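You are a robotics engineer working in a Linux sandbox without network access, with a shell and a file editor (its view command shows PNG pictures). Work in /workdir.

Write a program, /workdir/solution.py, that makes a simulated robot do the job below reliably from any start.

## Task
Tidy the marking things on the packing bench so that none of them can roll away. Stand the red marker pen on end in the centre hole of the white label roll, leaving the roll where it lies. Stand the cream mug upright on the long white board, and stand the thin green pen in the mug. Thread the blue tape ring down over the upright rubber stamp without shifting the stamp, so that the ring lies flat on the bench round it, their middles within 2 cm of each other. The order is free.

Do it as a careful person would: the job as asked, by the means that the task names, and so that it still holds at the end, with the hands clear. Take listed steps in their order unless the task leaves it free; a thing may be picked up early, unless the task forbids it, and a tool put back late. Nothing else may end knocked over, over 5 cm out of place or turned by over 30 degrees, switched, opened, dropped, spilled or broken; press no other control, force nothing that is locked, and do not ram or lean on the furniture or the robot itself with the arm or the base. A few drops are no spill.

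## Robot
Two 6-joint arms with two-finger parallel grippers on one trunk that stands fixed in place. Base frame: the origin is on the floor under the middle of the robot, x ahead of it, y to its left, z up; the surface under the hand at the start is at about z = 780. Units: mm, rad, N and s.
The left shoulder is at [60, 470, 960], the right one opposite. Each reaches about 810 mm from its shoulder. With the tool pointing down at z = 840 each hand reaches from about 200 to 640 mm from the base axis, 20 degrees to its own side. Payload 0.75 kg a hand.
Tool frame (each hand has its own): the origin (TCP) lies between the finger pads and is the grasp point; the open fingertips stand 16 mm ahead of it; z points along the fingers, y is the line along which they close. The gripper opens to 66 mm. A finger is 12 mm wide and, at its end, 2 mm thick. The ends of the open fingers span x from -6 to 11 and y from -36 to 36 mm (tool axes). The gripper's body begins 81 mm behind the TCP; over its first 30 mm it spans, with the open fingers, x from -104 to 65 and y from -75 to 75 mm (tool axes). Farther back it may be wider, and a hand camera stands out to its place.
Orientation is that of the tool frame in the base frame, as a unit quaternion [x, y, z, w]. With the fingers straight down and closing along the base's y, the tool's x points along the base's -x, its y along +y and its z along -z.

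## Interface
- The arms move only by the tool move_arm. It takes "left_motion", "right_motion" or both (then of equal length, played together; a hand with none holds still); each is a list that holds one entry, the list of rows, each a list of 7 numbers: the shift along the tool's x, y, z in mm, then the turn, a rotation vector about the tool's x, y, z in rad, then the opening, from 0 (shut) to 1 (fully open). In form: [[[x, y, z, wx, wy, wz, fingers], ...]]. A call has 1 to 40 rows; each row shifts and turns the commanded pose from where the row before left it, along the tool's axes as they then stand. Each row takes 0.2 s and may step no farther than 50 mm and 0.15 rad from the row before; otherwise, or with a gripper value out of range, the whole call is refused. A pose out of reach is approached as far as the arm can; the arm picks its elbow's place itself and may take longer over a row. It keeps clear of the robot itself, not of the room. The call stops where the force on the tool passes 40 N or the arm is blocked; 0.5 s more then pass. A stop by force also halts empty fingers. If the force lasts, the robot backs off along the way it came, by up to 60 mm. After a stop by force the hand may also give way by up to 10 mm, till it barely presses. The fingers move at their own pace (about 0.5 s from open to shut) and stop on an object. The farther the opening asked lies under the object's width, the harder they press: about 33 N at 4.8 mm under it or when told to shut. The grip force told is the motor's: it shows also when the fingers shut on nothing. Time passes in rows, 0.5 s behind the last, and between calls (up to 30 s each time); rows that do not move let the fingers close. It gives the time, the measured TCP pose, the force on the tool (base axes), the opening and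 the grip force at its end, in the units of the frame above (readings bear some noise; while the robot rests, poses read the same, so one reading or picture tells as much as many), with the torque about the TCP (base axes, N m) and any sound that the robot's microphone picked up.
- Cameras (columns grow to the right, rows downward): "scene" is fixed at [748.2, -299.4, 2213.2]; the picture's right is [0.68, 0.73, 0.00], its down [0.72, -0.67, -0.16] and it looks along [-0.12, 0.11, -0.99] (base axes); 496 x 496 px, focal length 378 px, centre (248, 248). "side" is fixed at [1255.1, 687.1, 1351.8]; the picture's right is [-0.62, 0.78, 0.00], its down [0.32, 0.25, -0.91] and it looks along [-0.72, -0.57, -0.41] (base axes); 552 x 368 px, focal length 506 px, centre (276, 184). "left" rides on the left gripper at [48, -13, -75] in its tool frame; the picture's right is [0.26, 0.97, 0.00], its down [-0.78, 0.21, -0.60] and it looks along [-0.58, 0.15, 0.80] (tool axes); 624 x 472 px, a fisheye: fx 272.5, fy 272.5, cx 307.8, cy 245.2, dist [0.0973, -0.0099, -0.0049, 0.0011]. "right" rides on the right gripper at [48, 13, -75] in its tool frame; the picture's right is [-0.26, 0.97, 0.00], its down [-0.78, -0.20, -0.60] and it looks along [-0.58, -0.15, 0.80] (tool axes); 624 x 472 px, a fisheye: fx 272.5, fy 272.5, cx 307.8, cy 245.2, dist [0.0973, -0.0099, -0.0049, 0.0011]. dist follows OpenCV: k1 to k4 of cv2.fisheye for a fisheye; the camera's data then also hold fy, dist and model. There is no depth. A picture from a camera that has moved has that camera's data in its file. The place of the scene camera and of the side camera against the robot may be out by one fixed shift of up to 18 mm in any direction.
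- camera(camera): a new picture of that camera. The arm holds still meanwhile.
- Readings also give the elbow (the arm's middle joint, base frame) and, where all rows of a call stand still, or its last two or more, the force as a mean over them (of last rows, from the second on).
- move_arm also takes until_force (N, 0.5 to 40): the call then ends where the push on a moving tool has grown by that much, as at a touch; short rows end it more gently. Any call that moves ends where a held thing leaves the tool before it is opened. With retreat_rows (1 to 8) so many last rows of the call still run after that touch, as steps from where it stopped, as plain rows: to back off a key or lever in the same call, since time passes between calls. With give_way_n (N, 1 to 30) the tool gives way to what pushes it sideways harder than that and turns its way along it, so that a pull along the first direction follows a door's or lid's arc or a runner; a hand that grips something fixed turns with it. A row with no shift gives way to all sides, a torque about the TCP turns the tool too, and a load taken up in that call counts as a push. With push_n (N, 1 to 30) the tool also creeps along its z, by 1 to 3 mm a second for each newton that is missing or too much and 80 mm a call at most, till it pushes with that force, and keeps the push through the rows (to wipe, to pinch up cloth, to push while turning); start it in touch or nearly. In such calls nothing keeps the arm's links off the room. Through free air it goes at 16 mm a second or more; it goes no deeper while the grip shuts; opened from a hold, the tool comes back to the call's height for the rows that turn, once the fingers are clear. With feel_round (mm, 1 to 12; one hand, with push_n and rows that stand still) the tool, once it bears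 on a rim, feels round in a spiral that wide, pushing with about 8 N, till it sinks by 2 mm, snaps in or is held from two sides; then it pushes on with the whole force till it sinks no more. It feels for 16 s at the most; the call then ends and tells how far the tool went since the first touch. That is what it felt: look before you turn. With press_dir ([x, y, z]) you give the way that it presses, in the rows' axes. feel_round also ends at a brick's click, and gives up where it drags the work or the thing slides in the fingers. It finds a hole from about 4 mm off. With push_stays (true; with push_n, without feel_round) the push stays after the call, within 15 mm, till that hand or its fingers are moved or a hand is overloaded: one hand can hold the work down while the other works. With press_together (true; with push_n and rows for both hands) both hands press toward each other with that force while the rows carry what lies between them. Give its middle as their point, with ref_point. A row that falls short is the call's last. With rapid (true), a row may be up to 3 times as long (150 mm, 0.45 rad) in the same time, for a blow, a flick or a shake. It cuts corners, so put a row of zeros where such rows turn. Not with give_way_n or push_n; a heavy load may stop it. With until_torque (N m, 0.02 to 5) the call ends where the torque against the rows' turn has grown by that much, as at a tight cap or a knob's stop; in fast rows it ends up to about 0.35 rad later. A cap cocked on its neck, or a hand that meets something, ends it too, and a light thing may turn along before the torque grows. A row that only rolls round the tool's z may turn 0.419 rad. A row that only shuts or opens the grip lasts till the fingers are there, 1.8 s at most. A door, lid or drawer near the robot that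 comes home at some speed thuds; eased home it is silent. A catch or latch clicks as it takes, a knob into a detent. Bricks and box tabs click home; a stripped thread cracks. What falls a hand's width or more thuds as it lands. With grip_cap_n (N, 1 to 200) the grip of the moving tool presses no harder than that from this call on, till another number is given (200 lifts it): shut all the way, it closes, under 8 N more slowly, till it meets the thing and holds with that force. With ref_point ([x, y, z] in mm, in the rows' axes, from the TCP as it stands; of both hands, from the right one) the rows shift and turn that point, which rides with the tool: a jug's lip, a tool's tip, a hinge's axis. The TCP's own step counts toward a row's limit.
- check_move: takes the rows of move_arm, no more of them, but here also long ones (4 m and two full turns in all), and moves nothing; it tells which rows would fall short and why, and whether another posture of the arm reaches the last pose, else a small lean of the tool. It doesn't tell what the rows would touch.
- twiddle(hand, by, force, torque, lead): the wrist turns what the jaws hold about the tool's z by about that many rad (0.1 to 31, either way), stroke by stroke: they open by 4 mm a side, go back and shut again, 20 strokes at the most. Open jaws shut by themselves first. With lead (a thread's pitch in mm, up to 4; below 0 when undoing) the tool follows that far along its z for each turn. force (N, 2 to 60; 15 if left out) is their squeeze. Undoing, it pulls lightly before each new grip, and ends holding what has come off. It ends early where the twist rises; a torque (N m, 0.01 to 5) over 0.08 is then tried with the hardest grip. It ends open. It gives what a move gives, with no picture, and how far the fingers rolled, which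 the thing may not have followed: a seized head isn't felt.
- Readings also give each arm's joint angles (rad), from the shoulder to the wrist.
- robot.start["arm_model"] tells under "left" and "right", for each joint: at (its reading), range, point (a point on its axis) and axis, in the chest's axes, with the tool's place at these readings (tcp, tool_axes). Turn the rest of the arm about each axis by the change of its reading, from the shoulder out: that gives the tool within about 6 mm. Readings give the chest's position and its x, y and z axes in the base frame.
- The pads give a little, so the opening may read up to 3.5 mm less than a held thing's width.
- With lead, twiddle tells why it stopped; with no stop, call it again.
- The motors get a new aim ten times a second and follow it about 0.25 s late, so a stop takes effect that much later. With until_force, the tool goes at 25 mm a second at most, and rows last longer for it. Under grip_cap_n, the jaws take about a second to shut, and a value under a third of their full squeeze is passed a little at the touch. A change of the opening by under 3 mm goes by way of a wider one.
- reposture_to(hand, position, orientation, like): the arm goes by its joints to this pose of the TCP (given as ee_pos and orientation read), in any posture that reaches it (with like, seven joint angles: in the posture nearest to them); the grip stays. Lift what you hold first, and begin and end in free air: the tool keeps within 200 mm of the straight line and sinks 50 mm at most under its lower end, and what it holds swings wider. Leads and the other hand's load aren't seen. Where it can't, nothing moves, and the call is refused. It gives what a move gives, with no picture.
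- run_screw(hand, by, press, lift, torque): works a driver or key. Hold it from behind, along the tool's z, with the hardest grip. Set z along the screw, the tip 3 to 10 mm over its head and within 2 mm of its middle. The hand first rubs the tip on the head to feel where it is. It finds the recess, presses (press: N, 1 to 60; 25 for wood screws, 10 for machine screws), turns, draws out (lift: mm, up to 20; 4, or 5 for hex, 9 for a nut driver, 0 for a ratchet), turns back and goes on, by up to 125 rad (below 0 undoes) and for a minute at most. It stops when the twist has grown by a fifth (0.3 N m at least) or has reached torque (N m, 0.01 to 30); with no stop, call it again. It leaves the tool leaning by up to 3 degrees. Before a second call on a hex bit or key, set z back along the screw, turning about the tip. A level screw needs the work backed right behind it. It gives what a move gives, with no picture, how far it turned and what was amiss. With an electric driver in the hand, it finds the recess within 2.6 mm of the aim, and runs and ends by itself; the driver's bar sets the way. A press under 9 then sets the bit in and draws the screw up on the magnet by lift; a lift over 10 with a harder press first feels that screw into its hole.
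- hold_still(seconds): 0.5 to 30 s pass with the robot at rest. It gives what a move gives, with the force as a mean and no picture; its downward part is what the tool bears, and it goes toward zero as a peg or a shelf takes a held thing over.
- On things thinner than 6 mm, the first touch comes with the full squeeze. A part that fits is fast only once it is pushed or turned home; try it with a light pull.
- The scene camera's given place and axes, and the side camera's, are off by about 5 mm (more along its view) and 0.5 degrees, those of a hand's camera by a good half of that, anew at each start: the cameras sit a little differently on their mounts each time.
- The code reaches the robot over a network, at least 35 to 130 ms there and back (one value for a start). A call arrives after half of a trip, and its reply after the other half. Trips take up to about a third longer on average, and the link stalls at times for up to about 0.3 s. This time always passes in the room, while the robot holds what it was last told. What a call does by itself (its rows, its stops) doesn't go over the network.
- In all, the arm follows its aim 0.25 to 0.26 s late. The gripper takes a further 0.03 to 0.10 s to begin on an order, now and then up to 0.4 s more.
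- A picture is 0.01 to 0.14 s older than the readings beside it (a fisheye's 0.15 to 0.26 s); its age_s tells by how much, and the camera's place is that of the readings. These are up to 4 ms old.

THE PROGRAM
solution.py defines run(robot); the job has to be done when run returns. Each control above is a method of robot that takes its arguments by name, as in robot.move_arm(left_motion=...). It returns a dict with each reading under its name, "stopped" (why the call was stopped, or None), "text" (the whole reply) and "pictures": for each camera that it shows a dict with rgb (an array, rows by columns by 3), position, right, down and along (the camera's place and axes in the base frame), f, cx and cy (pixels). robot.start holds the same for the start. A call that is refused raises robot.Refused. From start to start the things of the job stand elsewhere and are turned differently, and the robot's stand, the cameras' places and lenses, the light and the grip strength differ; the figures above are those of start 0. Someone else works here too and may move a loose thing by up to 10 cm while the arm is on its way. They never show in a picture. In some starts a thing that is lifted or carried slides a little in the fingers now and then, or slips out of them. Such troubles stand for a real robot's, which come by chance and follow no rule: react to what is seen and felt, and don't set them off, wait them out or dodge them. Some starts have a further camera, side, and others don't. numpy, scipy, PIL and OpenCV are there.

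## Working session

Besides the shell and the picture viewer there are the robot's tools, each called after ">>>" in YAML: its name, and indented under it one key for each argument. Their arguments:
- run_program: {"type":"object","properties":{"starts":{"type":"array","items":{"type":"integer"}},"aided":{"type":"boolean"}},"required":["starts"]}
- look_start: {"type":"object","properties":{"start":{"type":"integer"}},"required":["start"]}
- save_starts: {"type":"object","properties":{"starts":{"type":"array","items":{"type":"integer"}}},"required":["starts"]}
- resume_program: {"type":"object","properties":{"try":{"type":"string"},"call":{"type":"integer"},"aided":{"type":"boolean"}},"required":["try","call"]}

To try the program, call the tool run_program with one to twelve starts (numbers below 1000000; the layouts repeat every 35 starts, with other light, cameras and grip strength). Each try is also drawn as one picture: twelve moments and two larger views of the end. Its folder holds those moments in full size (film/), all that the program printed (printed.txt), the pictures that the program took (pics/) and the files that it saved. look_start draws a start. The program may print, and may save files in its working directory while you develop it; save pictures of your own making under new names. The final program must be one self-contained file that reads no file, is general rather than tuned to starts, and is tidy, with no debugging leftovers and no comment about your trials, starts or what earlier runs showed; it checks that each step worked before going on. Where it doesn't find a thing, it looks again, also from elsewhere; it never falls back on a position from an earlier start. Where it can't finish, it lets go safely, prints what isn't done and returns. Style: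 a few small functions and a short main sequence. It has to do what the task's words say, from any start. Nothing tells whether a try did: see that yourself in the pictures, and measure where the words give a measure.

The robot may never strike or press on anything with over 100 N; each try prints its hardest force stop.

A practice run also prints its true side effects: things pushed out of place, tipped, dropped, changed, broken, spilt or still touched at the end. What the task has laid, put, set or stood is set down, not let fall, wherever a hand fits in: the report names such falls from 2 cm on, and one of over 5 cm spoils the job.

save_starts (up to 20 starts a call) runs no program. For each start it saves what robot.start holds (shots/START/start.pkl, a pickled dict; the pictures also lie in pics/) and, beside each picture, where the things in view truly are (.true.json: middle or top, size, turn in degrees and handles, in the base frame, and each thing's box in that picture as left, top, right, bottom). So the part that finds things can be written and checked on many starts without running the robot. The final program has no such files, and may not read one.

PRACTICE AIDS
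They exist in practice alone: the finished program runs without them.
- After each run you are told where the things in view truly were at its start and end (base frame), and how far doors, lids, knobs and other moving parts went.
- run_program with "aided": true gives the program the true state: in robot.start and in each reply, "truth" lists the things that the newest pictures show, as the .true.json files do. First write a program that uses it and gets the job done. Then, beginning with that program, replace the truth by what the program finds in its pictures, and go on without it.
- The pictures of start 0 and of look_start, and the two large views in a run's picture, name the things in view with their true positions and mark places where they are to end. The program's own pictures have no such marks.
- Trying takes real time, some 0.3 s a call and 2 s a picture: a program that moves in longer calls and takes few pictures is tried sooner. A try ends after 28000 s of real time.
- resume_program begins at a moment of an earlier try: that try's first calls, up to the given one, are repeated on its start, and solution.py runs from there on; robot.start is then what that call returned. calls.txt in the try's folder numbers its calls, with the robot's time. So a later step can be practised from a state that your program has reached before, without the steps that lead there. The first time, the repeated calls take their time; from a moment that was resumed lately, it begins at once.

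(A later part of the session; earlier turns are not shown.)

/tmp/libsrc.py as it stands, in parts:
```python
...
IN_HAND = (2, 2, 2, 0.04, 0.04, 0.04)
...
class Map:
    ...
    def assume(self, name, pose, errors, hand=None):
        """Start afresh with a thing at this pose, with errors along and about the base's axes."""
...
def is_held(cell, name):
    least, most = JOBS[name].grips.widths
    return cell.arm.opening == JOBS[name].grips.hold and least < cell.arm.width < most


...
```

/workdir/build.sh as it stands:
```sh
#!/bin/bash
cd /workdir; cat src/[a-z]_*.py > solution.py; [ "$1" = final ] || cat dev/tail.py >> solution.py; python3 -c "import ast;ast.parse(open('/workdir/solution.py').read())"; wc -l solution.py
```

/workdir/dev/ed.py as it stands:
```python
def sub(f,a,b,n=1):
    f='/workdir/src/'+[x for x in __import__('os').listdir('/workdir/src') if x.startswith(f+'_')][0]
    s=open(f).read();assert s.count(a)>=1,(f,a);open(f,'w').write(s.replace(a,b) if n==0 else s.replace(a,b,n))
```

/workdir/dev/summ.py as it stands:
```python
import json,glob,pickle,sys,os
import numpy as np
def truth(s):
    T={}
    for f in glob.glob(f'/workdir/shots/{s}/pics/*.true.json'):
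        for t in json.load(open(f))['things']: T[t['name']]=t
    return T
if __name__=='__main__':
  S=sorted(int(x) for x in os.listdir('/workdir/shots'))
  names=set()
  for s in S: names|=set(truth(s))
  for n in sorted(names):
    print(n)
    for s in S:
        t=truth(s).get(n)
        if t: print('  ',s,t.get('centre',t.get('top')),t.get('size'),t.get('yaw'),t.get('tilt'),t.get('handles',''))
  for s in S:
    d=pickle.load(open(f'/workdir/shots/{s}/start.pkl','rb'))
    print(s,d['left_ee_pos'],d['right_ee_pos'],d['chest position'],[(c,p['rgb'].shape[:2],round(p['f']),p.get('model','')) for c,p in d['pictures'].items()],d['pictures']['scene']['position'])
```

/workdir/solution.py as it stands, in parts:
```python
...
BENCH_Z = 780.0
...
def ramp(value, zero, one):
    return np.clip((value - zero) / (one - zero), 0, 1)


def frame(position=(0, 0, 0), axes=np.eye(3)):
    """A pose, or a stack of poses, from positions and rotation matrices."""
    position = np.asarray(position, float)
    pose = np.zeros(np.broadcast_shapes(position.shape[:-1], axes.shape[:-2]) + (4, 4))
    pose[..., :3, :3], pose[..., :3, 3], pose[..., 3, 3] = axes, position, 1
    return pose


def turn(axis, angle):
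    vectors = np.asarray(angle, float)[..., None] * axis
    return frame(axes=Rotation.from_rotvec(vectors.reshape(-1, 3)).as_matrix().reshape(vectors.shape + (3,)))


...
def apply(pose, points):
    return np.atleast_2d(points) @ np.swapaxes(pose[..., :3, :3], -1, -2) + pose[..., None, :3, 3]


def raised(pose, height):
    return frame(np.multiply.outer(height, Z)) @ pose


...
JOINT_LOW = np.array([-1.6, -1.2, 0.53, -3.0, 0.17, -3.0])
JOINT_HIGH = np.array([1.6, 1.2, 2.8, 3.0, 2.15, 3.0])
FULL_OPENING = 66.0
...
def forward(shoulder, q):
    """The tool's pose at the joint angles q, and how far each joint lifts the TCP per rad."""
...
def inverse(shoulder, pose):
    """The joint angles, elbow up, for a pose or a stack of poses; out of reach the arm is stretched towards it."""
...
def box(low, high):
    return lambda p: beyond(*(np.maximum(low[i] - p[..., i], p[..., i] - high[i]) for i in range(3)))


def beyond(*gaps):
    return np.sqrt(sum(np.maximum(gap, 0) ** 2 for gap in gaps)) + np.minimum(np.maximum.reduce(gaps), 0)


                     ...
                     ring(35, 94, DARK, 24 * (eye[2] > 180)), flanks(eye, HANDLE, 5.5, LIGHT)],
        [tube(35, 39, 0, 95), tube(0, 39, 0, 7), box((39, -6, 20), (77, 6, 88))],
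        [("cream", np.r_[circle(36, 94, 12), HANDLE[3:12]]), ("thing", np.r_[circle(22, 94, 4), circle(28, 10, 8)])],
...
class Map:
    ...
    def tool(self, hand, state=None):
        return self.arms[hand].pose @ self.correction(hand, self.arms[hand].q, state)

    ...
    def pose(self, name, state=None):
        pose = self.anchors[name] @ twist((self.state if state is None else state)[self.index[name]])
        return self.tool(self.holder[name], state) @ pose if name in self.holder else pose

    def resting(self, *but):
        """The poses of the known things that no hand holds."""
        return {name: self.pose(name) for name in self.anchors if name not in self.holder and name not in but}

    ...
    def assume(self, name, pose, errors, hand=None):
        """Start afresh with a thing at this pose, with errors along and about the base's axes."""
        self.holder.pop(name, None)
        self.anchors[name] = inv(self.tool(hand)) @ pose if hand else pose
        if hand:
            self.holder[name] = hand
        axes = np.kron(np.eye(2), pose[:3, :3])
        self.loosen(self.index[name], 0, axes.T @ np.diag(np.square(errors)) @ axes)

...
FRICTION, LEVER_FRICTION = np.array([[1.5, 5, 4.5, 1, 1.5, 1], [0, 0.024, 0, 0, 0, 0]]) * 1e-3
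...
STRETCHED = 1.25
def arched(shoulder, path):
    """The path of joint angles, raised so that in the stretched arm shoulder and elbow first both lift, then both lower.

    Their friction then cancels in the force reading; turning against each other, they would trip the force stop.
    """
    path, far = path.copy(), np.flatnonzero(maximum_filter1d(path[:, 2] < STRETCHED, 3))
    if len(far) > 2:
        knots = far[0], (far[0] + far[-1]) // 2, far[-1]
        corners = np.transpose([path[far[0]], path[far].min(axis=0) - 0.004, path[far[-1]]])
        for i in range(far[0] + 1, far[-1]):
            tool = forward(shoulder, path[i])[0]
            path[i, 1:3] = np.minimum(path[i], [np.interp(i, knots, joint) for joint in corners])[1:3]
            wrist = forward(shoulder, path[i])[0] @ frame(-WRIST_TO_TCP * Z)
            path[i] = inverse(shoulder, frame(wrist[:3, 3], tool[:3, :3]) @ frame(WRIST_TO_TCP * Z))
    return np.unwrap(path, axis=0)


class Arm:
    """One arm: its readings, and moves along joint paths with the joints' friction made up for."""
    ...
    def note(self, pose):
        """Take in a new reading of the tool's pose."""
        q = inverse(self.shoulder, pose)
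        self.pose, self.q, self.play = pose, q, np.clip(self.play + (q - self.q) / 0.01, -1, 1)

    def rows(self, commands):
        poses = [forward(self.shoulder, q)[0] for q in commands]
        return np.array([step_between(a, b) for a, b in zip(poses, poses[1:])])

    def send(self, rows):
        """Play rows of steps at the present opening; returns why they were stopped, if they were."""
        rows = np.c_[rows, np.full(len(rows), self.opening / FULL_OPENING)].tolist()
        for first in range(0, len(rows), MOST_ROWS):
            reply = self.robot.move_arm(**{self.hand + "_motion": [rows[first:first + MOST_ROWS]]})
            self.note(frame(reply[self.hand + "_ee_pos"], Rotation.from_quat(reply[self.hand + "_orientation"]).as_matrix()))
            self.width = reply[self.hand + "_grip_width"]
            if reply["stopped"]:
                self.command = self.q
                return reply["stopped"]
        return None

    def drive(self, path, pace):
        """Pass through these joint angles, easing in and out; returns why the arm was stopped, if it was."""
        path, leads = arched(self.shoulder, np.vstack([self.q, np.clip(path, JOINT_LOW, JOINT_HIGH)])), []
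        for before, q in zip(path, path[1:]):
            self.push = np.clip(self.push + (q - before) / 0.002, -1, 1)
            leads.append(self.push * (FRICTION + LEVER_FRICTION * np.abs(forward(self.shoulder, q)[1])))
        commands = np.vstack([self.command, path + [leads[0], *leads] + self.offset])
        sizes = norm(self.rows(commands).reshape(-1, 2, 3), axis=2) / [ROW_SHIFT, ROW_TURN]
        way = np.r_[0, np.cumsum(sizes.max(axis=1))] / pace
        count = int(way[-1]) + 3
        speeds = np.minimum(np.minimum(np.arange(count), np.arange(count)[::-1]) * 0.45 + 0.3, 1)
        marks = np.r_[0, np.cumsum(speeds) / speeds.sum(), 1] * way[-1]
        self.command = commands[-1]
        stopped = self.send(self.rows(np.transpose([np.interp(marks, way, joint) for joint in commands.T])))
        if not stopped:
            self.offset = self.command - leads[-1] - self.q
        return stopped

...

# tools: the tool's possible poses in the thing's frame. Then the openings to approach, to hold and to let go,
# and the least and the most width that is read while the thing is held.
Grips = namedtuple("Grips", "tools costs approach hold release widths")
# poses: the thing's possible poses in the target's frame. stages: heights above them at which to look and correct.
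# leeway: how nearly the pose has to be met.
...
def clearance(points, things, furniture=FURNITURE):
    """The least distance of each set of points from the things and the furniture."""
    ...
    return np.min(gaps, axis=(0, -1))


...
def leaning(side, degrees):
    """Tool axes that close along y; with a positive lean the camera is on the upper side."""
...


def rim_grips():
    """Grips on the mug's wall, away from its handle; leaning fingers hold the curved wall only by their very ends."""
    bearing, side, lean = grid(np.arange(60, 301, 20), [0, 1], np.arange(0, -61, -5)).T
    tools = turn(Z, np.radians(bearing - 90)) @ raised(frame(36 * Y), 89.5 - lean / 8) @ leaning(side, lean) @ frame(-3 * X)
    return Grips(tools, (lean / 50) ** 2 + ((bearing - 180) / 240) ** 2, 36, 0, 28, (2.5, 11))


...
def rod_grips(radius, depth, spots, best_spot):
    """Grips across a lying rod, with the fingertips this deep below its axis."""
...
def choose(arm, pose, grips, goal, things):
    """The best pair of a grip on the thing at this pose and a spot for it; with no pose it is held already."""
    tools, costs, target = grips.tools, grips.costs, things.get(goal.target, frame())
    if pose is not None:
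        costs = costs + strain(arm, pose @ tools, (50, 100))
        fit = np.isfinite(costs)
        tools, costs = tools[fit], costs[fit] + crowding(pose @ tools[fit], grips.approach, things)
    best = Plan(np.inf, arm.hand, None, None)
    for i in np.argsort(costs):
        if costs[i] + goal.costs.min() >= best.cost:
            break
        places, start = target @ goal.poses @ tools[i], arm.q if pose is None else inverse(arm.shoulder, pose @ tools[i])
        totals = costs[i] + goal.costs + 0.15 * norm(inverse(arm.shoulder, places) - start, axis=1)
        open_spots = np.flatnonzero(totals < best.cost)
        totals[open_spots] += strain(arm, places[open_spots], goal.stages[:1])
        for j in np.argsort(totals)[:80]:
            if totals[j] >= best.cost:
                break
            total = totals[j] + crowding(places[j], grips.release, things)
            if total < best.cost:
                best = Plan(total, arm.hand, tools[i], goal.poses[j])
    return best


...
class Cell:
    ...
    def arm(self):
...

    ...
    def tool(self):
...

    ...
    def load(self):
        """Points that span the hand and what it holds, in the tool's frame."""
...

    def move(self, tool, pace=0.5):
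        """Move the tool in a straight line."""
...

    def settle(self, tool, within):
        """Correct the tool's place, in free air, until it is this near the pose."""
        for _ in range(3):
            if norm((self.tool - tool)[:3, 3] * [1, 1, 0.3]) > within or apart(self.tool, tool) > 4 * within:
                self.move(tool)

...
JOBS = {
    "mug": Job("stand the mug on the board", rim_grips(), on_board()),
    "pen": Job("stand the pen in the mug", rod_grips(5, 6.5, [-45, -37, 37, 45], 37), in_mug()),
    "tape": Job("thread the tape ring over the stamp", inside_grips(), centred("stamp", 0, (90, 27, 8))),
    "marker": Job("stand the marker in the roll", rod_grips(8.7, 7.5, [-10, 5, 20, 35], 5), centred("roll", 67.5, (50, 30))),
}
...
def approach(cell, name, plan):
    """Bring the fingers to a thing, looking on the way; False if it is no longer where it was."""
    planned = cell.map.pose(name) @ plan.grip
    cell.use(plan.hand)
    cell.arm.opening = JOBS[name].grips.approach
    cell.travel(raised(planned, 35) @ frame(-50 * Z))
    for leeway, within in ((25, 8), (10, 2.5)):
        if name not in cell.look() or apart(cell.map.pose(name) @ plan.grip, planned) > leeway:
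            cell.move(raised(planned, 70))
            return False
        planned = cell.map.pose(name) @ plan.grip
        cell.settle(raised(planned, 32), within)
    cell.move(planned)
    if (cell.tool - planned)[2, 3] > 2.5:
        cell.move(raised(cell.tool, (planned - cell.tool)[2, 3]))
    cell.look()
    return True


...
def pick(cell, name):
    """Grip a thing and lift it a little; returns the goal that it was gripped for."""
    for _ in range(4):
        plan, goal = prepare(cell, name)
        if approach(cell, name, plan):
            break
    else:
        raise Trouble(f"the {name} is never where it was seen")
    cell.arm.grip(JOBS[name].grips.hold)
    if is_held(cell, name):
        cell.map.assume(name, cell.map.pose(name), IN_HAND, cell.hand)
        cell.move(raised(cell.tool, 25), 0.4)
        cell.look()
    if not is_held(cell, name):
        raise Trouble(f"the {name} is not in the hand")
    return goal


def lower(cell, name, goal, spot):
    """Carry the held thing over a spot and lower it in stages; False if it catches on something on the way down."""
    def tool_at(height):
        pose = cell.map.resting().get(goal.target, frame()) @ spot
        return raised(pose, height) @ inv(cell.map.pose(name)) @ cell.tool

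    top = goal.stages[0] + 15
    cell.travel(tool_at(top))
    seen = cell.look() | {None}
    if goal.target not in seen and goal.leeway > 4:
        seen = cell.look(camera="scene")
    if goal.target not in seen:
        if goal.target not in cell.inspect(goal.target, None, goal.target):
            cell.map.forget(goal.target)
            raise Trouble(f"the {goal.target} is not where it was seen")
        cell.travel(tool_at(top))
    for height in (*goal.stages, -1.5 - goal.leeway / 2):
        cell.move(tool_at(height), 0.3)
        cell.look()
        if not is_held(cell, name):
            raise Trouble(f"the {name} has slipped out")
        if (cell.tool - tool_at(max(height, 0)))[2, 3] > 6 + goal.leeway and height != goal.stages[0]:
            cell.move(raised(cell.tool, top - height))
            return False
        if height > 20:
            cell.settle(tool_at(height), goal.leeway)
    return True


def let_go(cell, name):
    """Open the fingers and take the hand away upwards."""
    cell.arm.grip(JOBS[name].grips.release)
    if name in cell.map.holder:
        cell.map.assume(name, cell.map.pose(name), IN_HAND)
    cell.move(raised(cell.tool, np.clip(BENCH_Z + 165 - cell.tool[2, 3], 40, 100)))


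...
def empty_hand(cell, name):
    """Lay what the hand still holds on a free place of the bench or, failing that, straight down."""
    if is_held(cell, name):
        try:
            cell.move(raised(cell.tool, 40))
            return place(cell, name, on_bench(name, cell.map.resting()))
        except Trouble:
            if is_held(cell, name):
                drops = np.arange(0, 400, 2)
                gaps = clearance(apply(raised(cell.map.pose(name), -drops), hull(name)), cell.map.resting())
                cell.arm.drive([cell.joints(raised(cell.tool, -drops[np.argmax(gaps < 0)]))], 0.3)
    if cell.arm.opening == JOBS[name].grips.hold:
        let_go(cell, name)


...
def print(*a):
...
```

View /workdir/view/a.png

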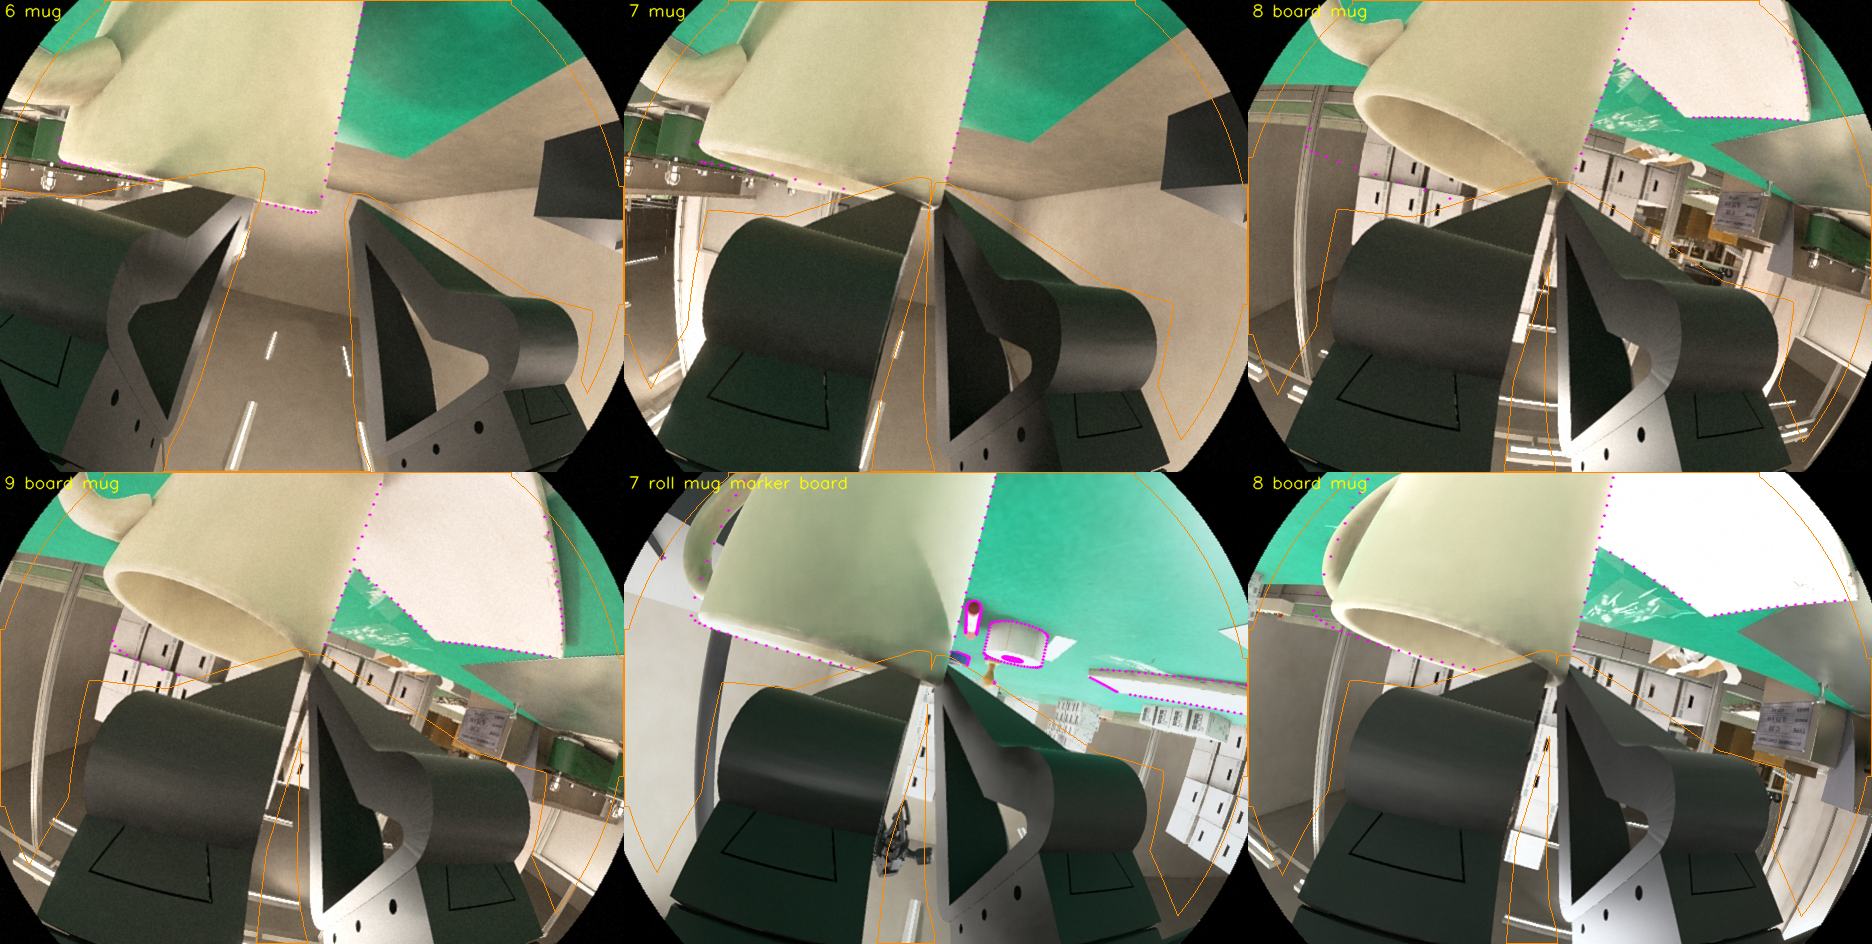

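```bash
cd /workdir/dev && cat > /tmp/e.py <<'E'
from ed import sub
sub('b','''def beyond(*gaps):''','''def handle(p):
    """The signed distance of points from the mug's handle."""
    from_loop = 31 * (np.hypot((p[..., 0] - 39) / 33, (p[..., 2] - 54) / 29) - 1)
    return beyond(np.hypot(from_loop, p[..., 1]) - 5.5, 39 - p[..., 0])


def beyond(*gaps):''')
sub('b','box((39, -6, 20), (77, 6, 88))]','handle]')
sub('d','''        """Start afresh with a thing at this pose, with errors along and about the base's axes."""
        self.holder.pop(name, None)
        self.anchors[name] = inv(self.tool(hand)) @ pose if hand else pose
        if hand:
            self.holder[name] = hand
        axes = np.kron(np.eye(2), pose[:3, :3])
''','''        """Start afresh with a thing at this pose, with errors along and about the base's axes; in a hand it turns about the TCP."""
        self.holder.pop(name, None)
        self.anchors[name], axes = pose, np.kron(np.eye(2), pose[:3, :3])
        if hand:
            self.anchors[name], self.holder[name] = inv(self.tool(hand)) @ pose, hand
            axes[3:, :3] = np.cross(inv(self.anchors[name])[:3, 3], pose[:3, :3])
''')
sub('e','path[far].min(axis=0) - 0.004,','path[far].min(axis=0),')
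sub('e','''            if reply["stopped"]:
                self.command = self.q
                return reply["stopped"]
''','''            if reply["stopped"] or "out of reach" in reply["text"]:
                self.command = self.q
                return reply["stopped"] or "came to the end of its reach"
''')
sub('e','''        path, leads = arched(self.shoulder, np.vstack([self.q, np.clip(path, JOINT_LOW, JOINT_HIGH)])), []
        for before, q in zip(path, path[1:]):
            self.push = np.clip(self.push + (q - before) / 0.002, -1, 1)
            leads.append(self.push * (FRICTION + LEVER_FRICTION * np.abs(forward(self.shoulder, q)[1])))
        commands = np.vstack([self.command, path + [leads[0], *leads] + self.offset])
''','''        path = np.clip(arched(self.shoulder, np.vstack([self.q, path]))[1:], JOINT_LOW, JOINT_HIGH)
        commands = [self.command]
        for before, q in zip([self.q, *path], path):
            lead = self.lead(q, q - before)
            commands += [before + lead + self.offset, q + lead + self.offset]
''')
sub('e','''    def drive(self, path, pace):''','''    def lead(self, q, change):
        """How far the command has to be ahead of joints that are changing in this way."""
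        if q[2] < STRETCHED:
            change[1:3] = change[1:3].sum()
        self.push = np.clip(self.push + change / 0.002, -1, 1)
        return self.push * (FRICTION + LEVER_FRICTION * np.abs(forward(self.shoulder, q)[1]))

    def drive(self, path, pace):''')
sub('e','for joint in commands.T]','for joint in np.transpose(commands)]')
sub('e','self.offset = self.command - leads[-1] - self.q','self.offset = np.clip(self.command - lead - self.q, -0.06, 0.06)')
sub('f','''    tools = turn(Z, np.radians(bearing - 90)) @ raised(frame(36 * Y), 89.5 - lean / 8) @ leaning(side, lean) @ frame(-3 * X)
    return Grips(tools, (lean / 50) ** 2 + ((bearing - 180) / 240) ** 2, 36, 0, 28, (2.5, 11))''','''    heights = np.interp(-lean, [0, 30, 60], [87, 89, 98])
    tools = turn(Z, np.radians(bearing - 90)) @ raised(frame(36 * Y), heights) @ leaning(side, lean)
    costs = (lean / 45) ** 2 + 8 * ramp(-lean, 40, 60) ** 2 + ((bearing - 180) / 240) ** 2
    return Grips(tools, costs, 36, 0, 28, (2.5, 11), 2)''')
sub('f','''# tools: the tool's possible poses in the thing's frame. Then the openings to approach, to hold and to let go,
# and the least and the most width that is read while the thing is held.
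Grips = namedtuple("Grips", "tools costs approach hold release widths")''','''# tools: the tool's possible poses in the thing's frame. Then the openings to approach, to hold and to let go,
# and the least and the most width that is read while the thing is held.
# sway: the cost of rolling the forearm with it, which tilts it on the way.
Grips = namedtuple("Grips", "tools costs approach hold release widths sway", defaults=[0])''')
sub('f','''        totals = costs[i] + goal.costs + 0.15 * norm(inverse(arm.shoulder, places) - start, axis=1)
''','''        ways = inverse(arm.shoulder, places) - start
        totals = costs[i] + goal.costs + 0.15 * norm(ways, axis=1) + grips.sway * ways[:, 3] ** 2
''')
sub('h','rod_grips(5, 6.5,','rod_grips(5, 5.5,')
sub('h','''    if (cell.tool - planned)[2, 3] > 2.5:
        cell.move(raised(cell.tool, (planned - cell.tool)[2, 3]))
''','''    if cell.tool[2, 3] > max(planned[2, 3] + 3, BENCH_Z + 20):
        cell.move(raised(cell.tool, (planned - cell.tool)[2, 3]))
''')
sub('g','''    def settle(self, tool, within):''','''    def rise(self, height):
        """Move the tool straight up; from a touch it comes short at first."""
        goal = raised(self.tool, height)
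        for _ in range(2):
            if goal[2, 3] - self.tool[2, 3] > 10:
                self.move(goal, 0.4)

    def settle(self, tool, within):''')
sub('h','cell.move(raised(cell.tool, 25), 0.4)','cell.rise(28)')
sub('h','cell.move(raised(cell.tool, top - height))','cell.rise(top - height)')
sub('h','cell.move(raised(cell.tool, np.clip(BENCH_Z + 165 - cell.tool[2, 3], 40, 100)))','cell.rise(np.clip(BENCH_Z + 165 - cell.tool[2, 3], 45, 100))')
sub('h','cell.move(raised(cell.tool, 40))','cell.rise(40)')
sub('h','''    if cell.arm.opening == JOBS[name].grips.hold:
        let_go(cell, name)
''','''    if cell.arm.opening == JOBS[name].grips.hold and cell.arm.width < FULL_OPENING - 2 or name in cell.map.holder:
        let_go(cell, name)
    elif clearance(apply(cell.tool, cell.load()), cell.map.resting()) < 10:
        cell.rise(50)
''')
E
PYTHONPATH=. python3 /tmp/e.py; timeout 550 python3 t_plan.py mug,pen 2 9 17 19 7 18 0; cd ..; ./build.sh; cat >> solution.py <<'E'

def _run(robot):
    a=Arm(robot,'right');print('start',a.q)
    r0=robot.r
    def go(q):
        qs=np.vstack([np.linspace(a.command,q,14),q]);a.command=q
        r=r0.move_arm(right_motion=[np.c_[a.rows(qs),np.ones(14)].tolist()])
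        a.note(frame(r["right_ee_pos"], Rotation.from_quat(r["right_orientation"]).as_matrix()));_print(r['stopped'],(a.q-q)*1e3,[l for l in r['text'].split('\n') if not l.startswith(('left_','right_','chest'))]);return r
    q0=np.array([.6,.2,1.7,0,1.6,.6]);q1=np.array([0,.3,1.6,0.5,1.3,-.6])
    go(q0);go(q1);go(q0)
    r=go(q0+[0,0,0,0,.9,0]);_print(r.keys(),a.q);a.command=a.q
    go(q0);go(q1);go(q0)
    T=forward(a.shoulder,q0)[0]
    r=r0.reposture_to(hand='right',position=T[:3,3].tolist(),orientation=Rotation.from_matrix(T[:3,:3]).as_quat().tolist(),like=r['right_joint angles']);_print(r['text'])
    go(q1);go(q0)
E
```

```text
2 mug l  6.1 p[255. 279. 874.] lean-45 q3 1.94 c 60.0 52.0 -> p[734. 223. 890.] lean-45 [-0.4   0.99  0.73  0.3   0.68 -0.42] [ 20. -85.] c 78.0 112.0 1.7s
2 pen l  1.1 p[320.  35. 794.] lean15 q3 1.27 c 16.0 24.0 -> p[713. 187. 917.] lean-80 [-0.57  0.93  1.13  1.96  0.65 -2.16] [-2.  1.] c 13.0 63.0 0.3s
9 mug l  7.8 p[325. 432. 875.] lean-50 q3 1.98 c 128.0 97.0 -> p[669.  63. 891.] lean-50 [-0.58  0.99  0.76 -0.04  0.52  0.05] [20. 51.] c 80.0 109.0 1.6s
9 pen l  1.6 p[258.  46. 795.] lean10 q3 1.72 c 39.0 26.0 -> p[673.  94. 923.] lean-85 [-0.71  0.98  1.07  2.04  0.71 -2.22] [-2.  1.] c 18.0 62.0 0.3s
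17 mug l  4.0 p[360. 427. 874.] lean-45 q3 2.11 c 143.0 102.0 -> p[735. 288. 890.] lean-45 [-0.35  0.93  0.85  0.51  0.7  -0.74] [-20. 119.] c 78.0 110.0 2.2s
17 pen l  1.8 p[318.  27. 795.] lean10 q3 1.12 c 10.0 34.0 -> p[729. 250. 917.] lean-80 [-0.52  0.97  1.04  1.76  0.8  -2.02] [0. 0.] c 13.0 57.0 2.1s
19 mug l  4.4 p[349. 494. 874.] lean-45 q3 2.14 c 150.0 105.0 -> p[669. 114. 890.] lean-45 [-0.6   0.94  0.82  0.43  0.68 -0.61] [20. 85.] c 78.0 103.0 1.7s
19 pen l  1.4 p[344.  25. 794.] lean15 q3 1.05 c 35.0 24.0 -> p[645.  79. 917.] lean-80 [-0.77  0.94  1.11  1.85  0.74 -2.09] [2. 0.] c 13.0 29.0 2.8s
7 mug l  3.1 p[523. 445. 872.] lean-40 q3 1.96 c 144.0 112.0 -> p[720. 294. 888.] lean-40 [-0.19  0.89  0.89 -0.39  0.74  0.61] [-10. 119.] c 76.0 113.0 1.2s
7 pen l  1.6 p[305.  92. 796.] lean-15 q3 1.89 c 70.0 29.0 -> p[733. 331. 920.] lean75 [-0.01  0.87  1.18 -1.71  0.74 -1.15] [0. 0.] c 20.0 49.0 0.9s
18 mug l  1.9 p[434. 428. 872.] lean-40 q3 1.88 c 139.0 105.0 -> p[692. 234. 888.] lean-40 [-0.45  0.87  0.92  0.48  0.78 -0.77] [-10. 119.] c 76.0 118.0 1.2s
18 pen l  0.9 p[289. -21. 794.] lean15 q3 1.23 c 38.0 24.0 -> p[685. 196. 918.] lean-75 [-0.63  0.9   1.11  1.62  0.84 -1.94] [0. 0.] c 16.0 60.0 0.3s
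0 mug l  1.7 p[441. 405. 872.] lean-40 q3 1.74 c 220.0 112.0 -> p[624. 114. 888.] lean-40 [-0.65  0.82  1.02  0.45  0.71 -0.71] [ -10. -119.] c 76.0 113.0 1.3s
0 pen l  1.5 p[286. -47. 796.] lean-15 q3 1.31 c 33.0 24.0 -> p[614.  89. 920.] lean75 [-0.38  0.85  1.21 -1.67  0.82 -1.14] [0. 0.] c 20.0 60.0 0.3s
1251 solution.py
```

>>> run_program:
  starts: [9]
  aided: true

```text
start 9: the program ran to its end; ended at 30 s after 10 calls; force stops 0; side effects: none; picture: runs/012_start9/film.png
truly, at the start (base frame, mm): marker pen middle [339.0, 114.0, 789.0], turned -87.0 degrees; large label roll middle [410.0, 100.0, 801.0], turned -90.0 degrees; mug middle [275.0, 420.0, 827.0], turned 167.0 degrees; stop board middle [732.0, 127.0, 789.0], turned 150.0 degrees; pen middle [255.0, -4.0, 785.0], turned 87.0 degrees; masking tape middle [304.0, -269.0, 792.0], turned 167.0 degrees; packing bench top top [550.0, -390.0, 780.0], turned -90.0 degrees; rubber stamp middle [414.0, -161.0, 819.0], turned -90.0 degrees; backing paper strip middle [485.0, 50.0, 780.0], its own corners [[457.0, 132.0, 780.0], [484.0, -36.0, 781.0], [513.0, -32.0, 781.0], [487.0, 136.0, 780.0]], 100% lying open
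truly, at the end (base frame, mm): marker pen middle [339.0, 114.0, 789.0], turned -87.0 degrees; large label roll middle [410.0, 100.0, 801.0], turned -90.0 degrees; mug middle [275.0, 420.0, 827.0], turned 167.0 degrees; stop board middle [732.0, 127.0, 789.0], turned 150.0 degrees; pen middle [255.0, -4.0, 785.0], turned 87.0 degrees; masking tape middle [304.0, -269.0, 792.0], turned 167.0 degrees; packing bench top top [550.0, -390.0, 780.0], turned -90.0 degrees; rubber stamp middle [414.0, -161.0, 819.0], turned -90.0 degrees; backing paper strip middle [485.0, 50.0, 780.0], its own corners [[457.0, 132.0, 780.0], [484.0, -36.0, 781.0], [513.0, -32.0, 781.0], [487.0, 136.0, 780.0]], 100% lying open
one [ -7.68  -3.91   9.65  15.3   10.18 -11.52] ['time_s: 6.8', "right joints allow a turn about the tool's z of: [3.665, -2.443]"]
None [ -8.52  18.96  -1.57  12.52  -9.22 -14.66] ['time_s: 10.2', "right joints allow a turn about the tool's z of: [2.443, -3.491]"]
None [  -5.28   14.76    0.49    7.41 -315.15   -6.41] ['time_s: 12.5', 'right hand out of reach, approached as far as the arm can: row 9 (row 9: joint 5 at its end (1 is at the shoulder); short by 5.0 mm and 0.017 rad)', "right joints allow a turn about the tool's z of: [2.443, -3.491]"]
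dict_keys(['stopped', 'text', 'time_s', 'left_ee_pos', 'left_orientation', 'left_contact_force', 'left_wrist_torque', 'left_grip_width', 'left_grasp_force', 'left_joint angles', 'left_elbow', 'right_ee_pos', 'right_orientation', 'right_contact_force', 'right_wrist_torque', 'right_grip_width', 'right_grasp_force', 'right_joint angles', 'right_elbow', 'right hand out of reach, approached as far as the arm can', "right joints allow a turn about the tool's z of", 'chest position', 'chest axes', 'truth', 'pictures']) [0.59 0.21 1.7  0.01 2.18 0.59]
None [ 1.83  0.57  4.88  0.37 14.02 -0.26] ['time_s: 16.0', "right joints allow a turn about the tool's z of: [2.443, -3.665]"]
None [ -4.06 -28.19  10.96   6.89  21.59  -2.79] ['time_s: 19.3', "right joints allow a turn about the tool's z of: [3.665, -2.443]"]
None [ 1.93 -0.87  1.8  -0.14  4.   -2.11] ['time_s: 22.7', "right joints allow a turn about the tool's z of: [2.443, -3.665]"]
time_s: 23.5
left_ee_pos: [297.8, 193.5, 1092.6]
left_orientation: [0.0, 1.0, 0.004, -0.004]
left_contact_force: [-0.3, -1.0, 0.1]
left_wrist_torque: [0.0, 0.02, 0.05]
left_grip_width: 65.9
left_grasp_force: 0.0
left_joint angles: [0.86, 0.031, 0.0, 1.426, 0.002, 1.696, 0.86]
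left_elbow: [104.8, 418.0, 1257.8]
right_ee_pos: [332.9, -282.8, 957.9]
right_orientation: [-0.003, 0.984, -0.102, -0.148]
right_contact_force: [-3.2, -0.9, 4.7]
right_wrist_torque: [-0.15, 0.38, -0.02]
right_grip_width: 65.9
right_grasp_force: 0.0
right_joint angles: [0.602, 0.201, 0.0, 1.702, -0.002, 1.604, 0.597]
right_elbow: [157.0, -403.0, 1242.1]
chest position: [-0.0, 0.1, 959.9]
chest axes: [[1.0, 0.0, 0.0], [0.0, 1.0, 0.0], [0.0, 0.0, 1.0]]
None [ 3.92  9.98  1.12 -9.21  8.25  9.33] ['time_s: 26.8', "right joints allow a turn about the tool's z of: [3.665, -2.443]"]
None [ -5.33  41.06  -5.68   1.38  -1.95 -11.69] ['time_s: 30.2', "right joints allow a turn about the tool's z of: [2.443, -3.665]"]
picks None
```

```bash
cd /workdir/dev && cat > /tmp/e.py <<'E'
from ed import sub
sub('h','''    if cell.arm.opening == JOBS[name].grips.hold and cell.arm.width < FULL_OPENING - 2 or name in cell.map.holder:''','''    if name in cell.map.holder:''')
sub('h','''    if is_held(cell, name):
        cell.map.assume(name, cell.map.pose(name), IN_HAND, cell.hand)
''','''    cell.map.assume(name, cell.map.pose(name), IN_HAND, cell.hand)
    if is_held(cell, name):
''')
sub('h','''return cell.arm.opening == JOBS[name].grips.hold and least''','''return name in cell.map.holder and least''')
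E
PYTHONPATH=. python3 /tmp/e.py; sed -i "s/_print(f\"#{_L\['call'\]}\",t\[-230:\])/_print(f\"#{_L['call']}\",t.split(': the force on')[0][-110:])/" tail.py; cd ..; ./build.sh
```

```text
1251 solution.py
```

>>> run_program:
  starts: [9,19,37,7,5,14]
  aided: true

```text
start 9: the program ran to its end; ended at 338 s after 141 calls; force stops 8, the hardest at 40 N; side effects: none; picture: runs/013_start9/film.png
truly, at the start (base frame, mm): marker pen middle [339.0, 114.0, 789.0], turned -87.0 degrees; large label roll middle [410.0, 100.0, 801.0], turned -90.0 degrees; mug middle [275.0, 420.0, 827.0], turned 167.0 degrees; stop board middle [732.0, 127.0, 789.0], turned 150.0 degrees; pen middle [255.0, -4.0, 785.0], turned 87.0 degrees; masking tape middle [304.0, -269.0, 792.0], turned 167.0 degrees; packing bench top top [550.0, -390.0, 780.0], turned -90.0 degrees; rubber stamp middle [414.0, -161.0, 819.0], turned -90.0 degrees; backing paper strip middle [485.0, 50.0, 780.0], its own corners [[457.0, 132.0, 780.0], [484.0, -36.0, 781.0], [513.0, -32.0, 781.0], [487.0, 136.0, 780.0]], 100% lying open
truly, at the end (base frame, mm): marker pen middle [409.0, 99.0, 847.0], turned 25.0 degrees; large label roll middle [410.0, 100.0, 801.0], turned -90.0 degrees; mug middle [691.0, 108.0, 844.0], turned 18.0 degrees; stop board middle [732.0, 127.0, 789.0], turned 150.0 degrees; pen middle [652.0, 99.0, 870.0], turned -175.0 degrees; masking tape middle [414.0, -161.0, 792.0], turned -178.0 degrees; packing bench top top [550.0, -390.0, 780.0], turned -90.0 degrees
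truly, parts that move: bulb box flap turns from 0 (shut) to 150 (open) degrees: 0 at the start, 0 to 0 on the way, 0 at the end; bulb box flap turns from 0 (shut) to 150 (open) degrees: 0 at the start, 0 to 0 on the way, 0 at the end; bulb box flap turns from 0 (shut) to 150 (open) degrees: 0 at the start, 0 to 0 on the way, 0 at the end; bulb box flap turns from 0 (shut) to 150 (open) degrees: 0 at the start, 0 to 0 on the way, 0 at the end; bulb box flap turns from 0 (shut) to 150 (open) degrees: 0 at the start, 0 to 0 on the way, 0 at the end
#22  place/lower/move n=12 p=[662.2, 70.4, 906.8] F=[-16.5, 10.4, -2.4] w=5.7 gf=27.8 stopped in row 7 (left hand)
#23  place/lower/move n=12 p=[662.2, 70.4, 903.2] F=[-18.4, 11.4, -3.4] w=5.7 gf=28.1 stopped in row 6 (left hand)
#24 l place/lower/move n=12 p=[663.5, 70.3, 903.8] F=[-12.7, 7.9, -2.1] w=5.7 gf=28.1 stopped in row 6 (left hand)
#25  l place/lower/move n=12 p=[662.2, 70.6, 896.5] F=[-8.7, 5.4, -1.6] w=5.7 gf=28.7 stopped in row 5 (left hand)
#25 While trying to stand the mug on the board: the left arm stopped in row 5 (left hand)
#26 mpty_hand/rise/move n=8 p=[661.8, 71.0, 893.2] F=[-12.0, 8.2, -3.7] w=5.7 gf=28.1 stopped in row 5 (left hand)
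#27 pty_hand/rise/move n=8 p=[660.5, 72.2, 910.3] F=[-20.6, 13.7, -4.0] w=5.7 gf=27.3 stopped in row 8 (left hand)
#28 pty_hand/rise/move n=7 p=[660.1, 72.0, 907.7] F=[-19.8, 13.6, -3.8] w=5.7 gf=27.8 stopped in row 5 (left hand)
#29 empty_hand/rise/move n=7 p=[661.0, 72.3, 907.8] F=[-3.5, 2.5, -0.3] w=5.7 gf=27.9 stopped in row 5 (left hand)
picks  mug mug pen tape marker marker

start 19: the program ran to its end; ended at 240 s after 113 calls; force stops 0; side effects: none; picture: runs/013_start19/film.png
truly, at the start (base frame, mm): marker pen middle [363.0, 156.0, 789.0], turned 71.0 degrees; large label roll middle [460.0, 150.0, 801.0], turned -90.0 degrees; mug middle [391.0, 484.0, 827.0], turned -69.0 degrees; stop board middle [724.0, 139.0, 788.0], turned 147.0 degrees; pen middle [301.0, 17.0, 785.0], turned -170.0 degrees; masking tape middle [354.0, -251.0, 792.0], turned -86.0 degrees; packing bench top top [600.0, -340.0, 780.0], turned -90.0 degrees; rubber stamp middle [386.0, -131.0, 819.0], turned -90.0 degrees; backing paper strip middle [535.0, 100.0, 780.0], its own corners [[507.0, 182.0, 780.0], [534.0, 14.0, 781.0], [563.0, 18.0, 781.0], [537.0, 186.0, 780.0]], 100% lying open
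truly, at the end (base frame, mm): marker pen middle [461.0, 148.0, 847.0], turned 36.0 degrees; large label roll middle [460.0, 150.0, 801.0], turned -90.0 degrees; mug middle [682.0, 78.0, 843.0], turned -3.0 degrees; stop board middle [724.0, 139.0, 788.0], turned 147.0 degrees; pen middle [678.0, 95.0, 870.0], turned -137.0 degrees; masking tape middle [387.0, -130.0, 792.0], turned -76.0 degrees; packing bench top top [600.0, -340.0, 780.0], turned -90.0 degrees; paper scrap middle [519.0, -718.0, 780.0], turned -90.0 degrees
truly, parts that move: bulb box flap turns from 0 (shut) to 150 (open) degrees: 0 at the start, 0 to 0 on the way, 0 at the end; bulb box flap turns from 0 (shut) to 150 (open) degrees: 0 at the start, 0 to 0 on the way, 0 at the end; bulb box flap turns from 0 (shut) to 150 (open) degrees: 0 at the start, 0 to 0 on the way, 0 at the end; bulb box flap turns from 0 (shut) to 150 (open) degrees: 0 at the start, 0 to 0 on the way, 0 at the end; bulb box flap turns from 0 (shut) to 150 (open) degrees: 0 at the start, 0 to 0 on the way, 0 at the end
picks  mug mug pen tape marker

start 37: the program ran to its end; ended at 500 s after 167 calls; force stops 1, the hardest at 40 N; side effects: none; picture: runs/013_start37/film.png
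truly, at the start (base frame, mm): marker pen middle [327.0, 142.0, 789.0], turned 166.0 degrees; large label roll middle [410.0, 50.0, 801.0], turned -90.0 degrees; mug middle [281.0, 295.0, 827.0], turned 121.0 degrees; stop board middle [714.0, 101.0, 789.0], turned 157.0 degrees; pen middle [279.0, 21.0, 785.0], turned -161.0 degrees; masking tape middle [256.0, -171.0, 792.0], turned -146.0 degrees; packing bench top top [550.0, -440.0, 780.0], turned -90.0 degrees; rubber stamp middle [429.0, -149.0, 819.0], turned -90.0 degrees; backing paper strip middle [485.0, 0.0, 780.0], its own corners [[457.0, 82.0, 780.0], [484.0, -86.0, 781.0], [513.0, -82.0, 781.0], [487.0, 86.0, 780.0]], 100% lying open
truly, at the end (base frame, mm): marker pen middle [409.0, 55.0, 847.0], turned -111.0 degrees; large label roll middle [410.0, 50.0, 801.0], turned -90.0 degrees; mug middle [688.0, 249.0, 833.0], turned 49.0 degrees; stop board middle [729.0, 90.0, 789.0], turned 153.0 degrees; pen middle [279.0, 21.0, 785.0], turned -161.0 degrees; masking tape middle [429.0, -148.0, 792.0], turned -157.0 degrees; packing bench top top [550.0, -440.0, 780.0], turned -90.0 degrees
truly, parts that move: bulb box flap turns from 0 (shut) to 150 (open) degrees: 0 at the start, 0 to 0 on the way, 0 at the end; bulb box flap turns from 0 (shut) to 150 (open) degrees: 0 at the start, 0 to 0 on the way, 0 at the end; bulb box flap turns from 0 (shut) to 150 (open) degrees: 0 at the start, 0 to 0 on the way, 0 at the end
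#19  lower/settle/move n=7 p=[694.9, 238.6, 881.9] F=[27.6, -10.6, 7.3] w=4.2 gf=24.0 stopped in row 7 (left hand)
#55 While trying to stand the mug on the board: the mug is nowhere to be seen
#62 While trying to stand the mug on the board: neither arm has a way to move the mug
#156 While trying to stand the mug on the board: the mug is nowhere to be seen
#163 While trying to stand the mug on the board: neither arm has a way to move the mug
#166 While trying to stand the mug on the board: neither arm has a way to move the mug
#166 Not done: stand the mug on the board
#166 Not done: stand the pen in the mug
picks  mug mug mug tape tape marker mug mug mug

start 7: the program ran to its end; ended at 274 s after 129 calls; force stops 0; side effects: none; picture: runs/013_start7/film.png
truly, at the start (base frame, mm): marker pen middle [384.0, 307.0, 789.0], turned 178.0 degrees; large label roll middle [457.0, 123.0, 801.0], turned -180.0 degrees; mug middle [531.0, 475.0, 827.0], turned 164.0 degrees; stop board middle [773.0, 209.0, 789.0], turned 11.0 degrees; pen middle [337.0, 59.0, 785.0], turned -46.0 degrees; masking tape middle [362.0, -267.0, 792.0], turned 99.0 degrees; packing bench top top [600.0, -340.0, 780.0], turned -90.0 degrees; rubber stamp middle [356.0, -54.0, 819.0], turned -90.0 degrees; backing paper strip middle [535.0, 100.0, 780.0], its own corners [[507.0, 182.0, 780.0], [534.0, 14.0, 781.0], [563.0, 18.0, 781.0], [537.0, 186.0, 780.0]], 100% lying open
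truly, at the end (base frame, mm): marker pen middle [455.0, 124.0, 847.0], turned -91.0 degrees; large label roll middle [457.0, 123.0, 801.0], turned -180.0 degrees; mug middle [718.0, 345.0, 845.0], turned 161.0 degrees; stop board middle [773.0, 209.0, 789.0], turned 11.0 degrees; pen middle [730.0, 332.0, 863.0], turned 36.0 degrees; masking tape middle [356.0, -53.0, 792.0], turned 123.0 degrees; packing bench top top [600.0, -340.0, 780.0], turned -90.0 degrees; paper scrap middle [519.0, -718.0, 780.0], turned -90.0 degrees
truly, parts that move: bulb box flap turns from 0 (shut) to 150 (open) degrees: 0 at the start, 0 to 0 on the way, 0 at the end; bulb box flap turns from 0 (shut) to 150 (open) degrees: 0 at the start, 0 to 0 on the way, 0 at the end; bulb box flap turns from 0 (shut) to 150 (open) degrees: 0 at the start, 0 to 0 on the way, 0 at the end
#35 While trying to stand the pen in the mug: the pen is not in the hand
picks  mug pen pen tape tape marker

start 5: the program ran to its end; ended at 243 s after 104 calls; force stops 0; side effects: none; picture: runs/013_start5/film.png
truly, at the start (base frame, mm): marker pen middle [253.0, 153.0, 789.0], turned 110.0 degrees; large label roll middle [366.0, 84.0, 801.0], turned -74.0 degrees; mug middle [329.0, 400.0, 827.0], turned -153.0 degrees; stop board middle [743.0, 168.0, 789.0], turned -167.0 degrees; pen middle [295.0, -26.0, 785.0], turned -3.0 degrees; masking tape middle [371.0, -296.0, 792.0], turned -25.0 degrees; packing bench top top [550.0, -390.0, 780.0], turned -90.0 degrees; backing paper strip middle [485.0, 50.0, 780.0], its own corners [[457.0, 132.0, 780.0], [484.0, -36.0, 781.0], [513.0, -32.0, 781.0], [487.0, 136.0, 780.0]], 100% lying open; rubber stamp middle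 [542.0, -123.0, 819.0], turned -90.0 degrees
truly, at the end (base frame, mm): marker pen middle [364.0, 84.0, 847.0], turned -4.0 degrees; large label roll middle [366.0, 84.0, 801.0], turned -74.0 degrees; mug middle [712.0, 267.0, 845.0], turned -76.0 degrees; stop board middle [743.0, 168.0, 789.0], turned -167.0 degrees; pen middle [716.0, 279.0, 862.0], turned 126.0 degrees; masking tape middle [541.0, -123.0, 792.0], turned -54.0 degrees; packing bench top top [550.0, -390.0, 780.0], turned -90.0 degrees
truly, parts that move: bulb box flap turns from 0 (shut) to 150 (open) degrees: 0 at the start, 0 to 0 on the way, 0 at the end; bulb box flap turns from 0 (shut) to 150 (open) degrees: 0 at the start, 0 to 0 on the way, 0 at the end; bulb box flap turns from 0 (shut) to 150 (open) degrees: 0 at the start, 0 to 0 on the way, 0 at the end; bulb box flap turns from 0 (shut) to 150 (open) degrees: 0 at the start, 0 to 0 on the way, 0 at the end; bulb box flap turns from 0 (shut) to 150 (open) degrees: 0 at the start, 0 to 0 on the way, 0 at the end
picks  mug pen tape marker

start 14: the program ran to its end; ended at 534 s after 215 calls; force stops 1, the hardest at 40 N; side effects: mug tipped; mug was dropped, not set down; mug was let fall 8 cm into its place; picture: runs/013_start14/film.png
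truly, at the start (base frame, mm): marker pen middle [300.0, 304.0, 789.0], turned 62.0 degrees; large label roll middle [409.0, 59.0, 801.0], turned 95.0 degrees; mug middle [468.0, 381.0, 827.0], turned -153.0 degrees; stop board middle [645.0, 138.0, 789.0], turned 177.0 degrees; pen middle [297.0, -48.0, 785.0], turned 71.0 degrees; masking tape middle [266.0, -299.0, 792.0], turned -28.0 degrees; packing bench top top [550.0, -390.0, 780.0], turned -90.0 degrees; rubber stamp middle [407.0, -131.0, 819.0], turned -90.0 degrees; backing paper strip middle [485.0, 50.0, 780.0], its own corners [[457.0, 132.0, 780.0], [484.0, -36.0, 781.0], [513.0, -32.0, 781.0], [487.0, 136.0, 780.0]], 100% lying open
truly, at the end (base frame, mm): marker pen middle [407.0, 64.0, 847.0], turned -100.0 degrees; large label roll middle [409.0, 59.0, 801.0], turned 95.0 degrees; mug middle [486.0, 327.0, 811.0], turned -113.0 degrees; stop board middle [645.0, 138.0, 789.0], turned 177.0 degrees; pen middle [297.0, -48.0, 785.0], turned 71.0 degrees; masking tape middle [407.0, -130.0, 792.0], turned 22.0 degrees; packing bench top top [550.0, -390.0, 780.0], turned -90.0 degrees
#13 =18.8 stopped in row 18 (left hand): the held thing left the tool; the commanded pose is now the measured one 
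#13 ft arm stopped in row 18 (left hand): the held thing left the tool; the commanded pose is now the measured one
#46 While trying to stand the mug on the board: the mug is nowhere to be seen
#74 While trying to stand the mug on the board: the mug is nowhere to be seen
#113 t/<lambda>/pick/grip n=2 p=[299.6, 320.8, 794.2] F=[-4.3, 1.3, 2.9] w=27.6 gf=0.0 stopped in row 1 (left hand)
#158 While trying to stand the mug on the board: the mug is nowhere to be seen
#186 While trying to stand the mug on the board: the mug is nowhere to be seen
#214 While trying to stand the mug on the board: the mug is nowhere to be seen
#214 Not done: stand the mug on the board
#214 Not done: stand the pen in the mug
picks  mug mug mug tape marker mug mug mug
```

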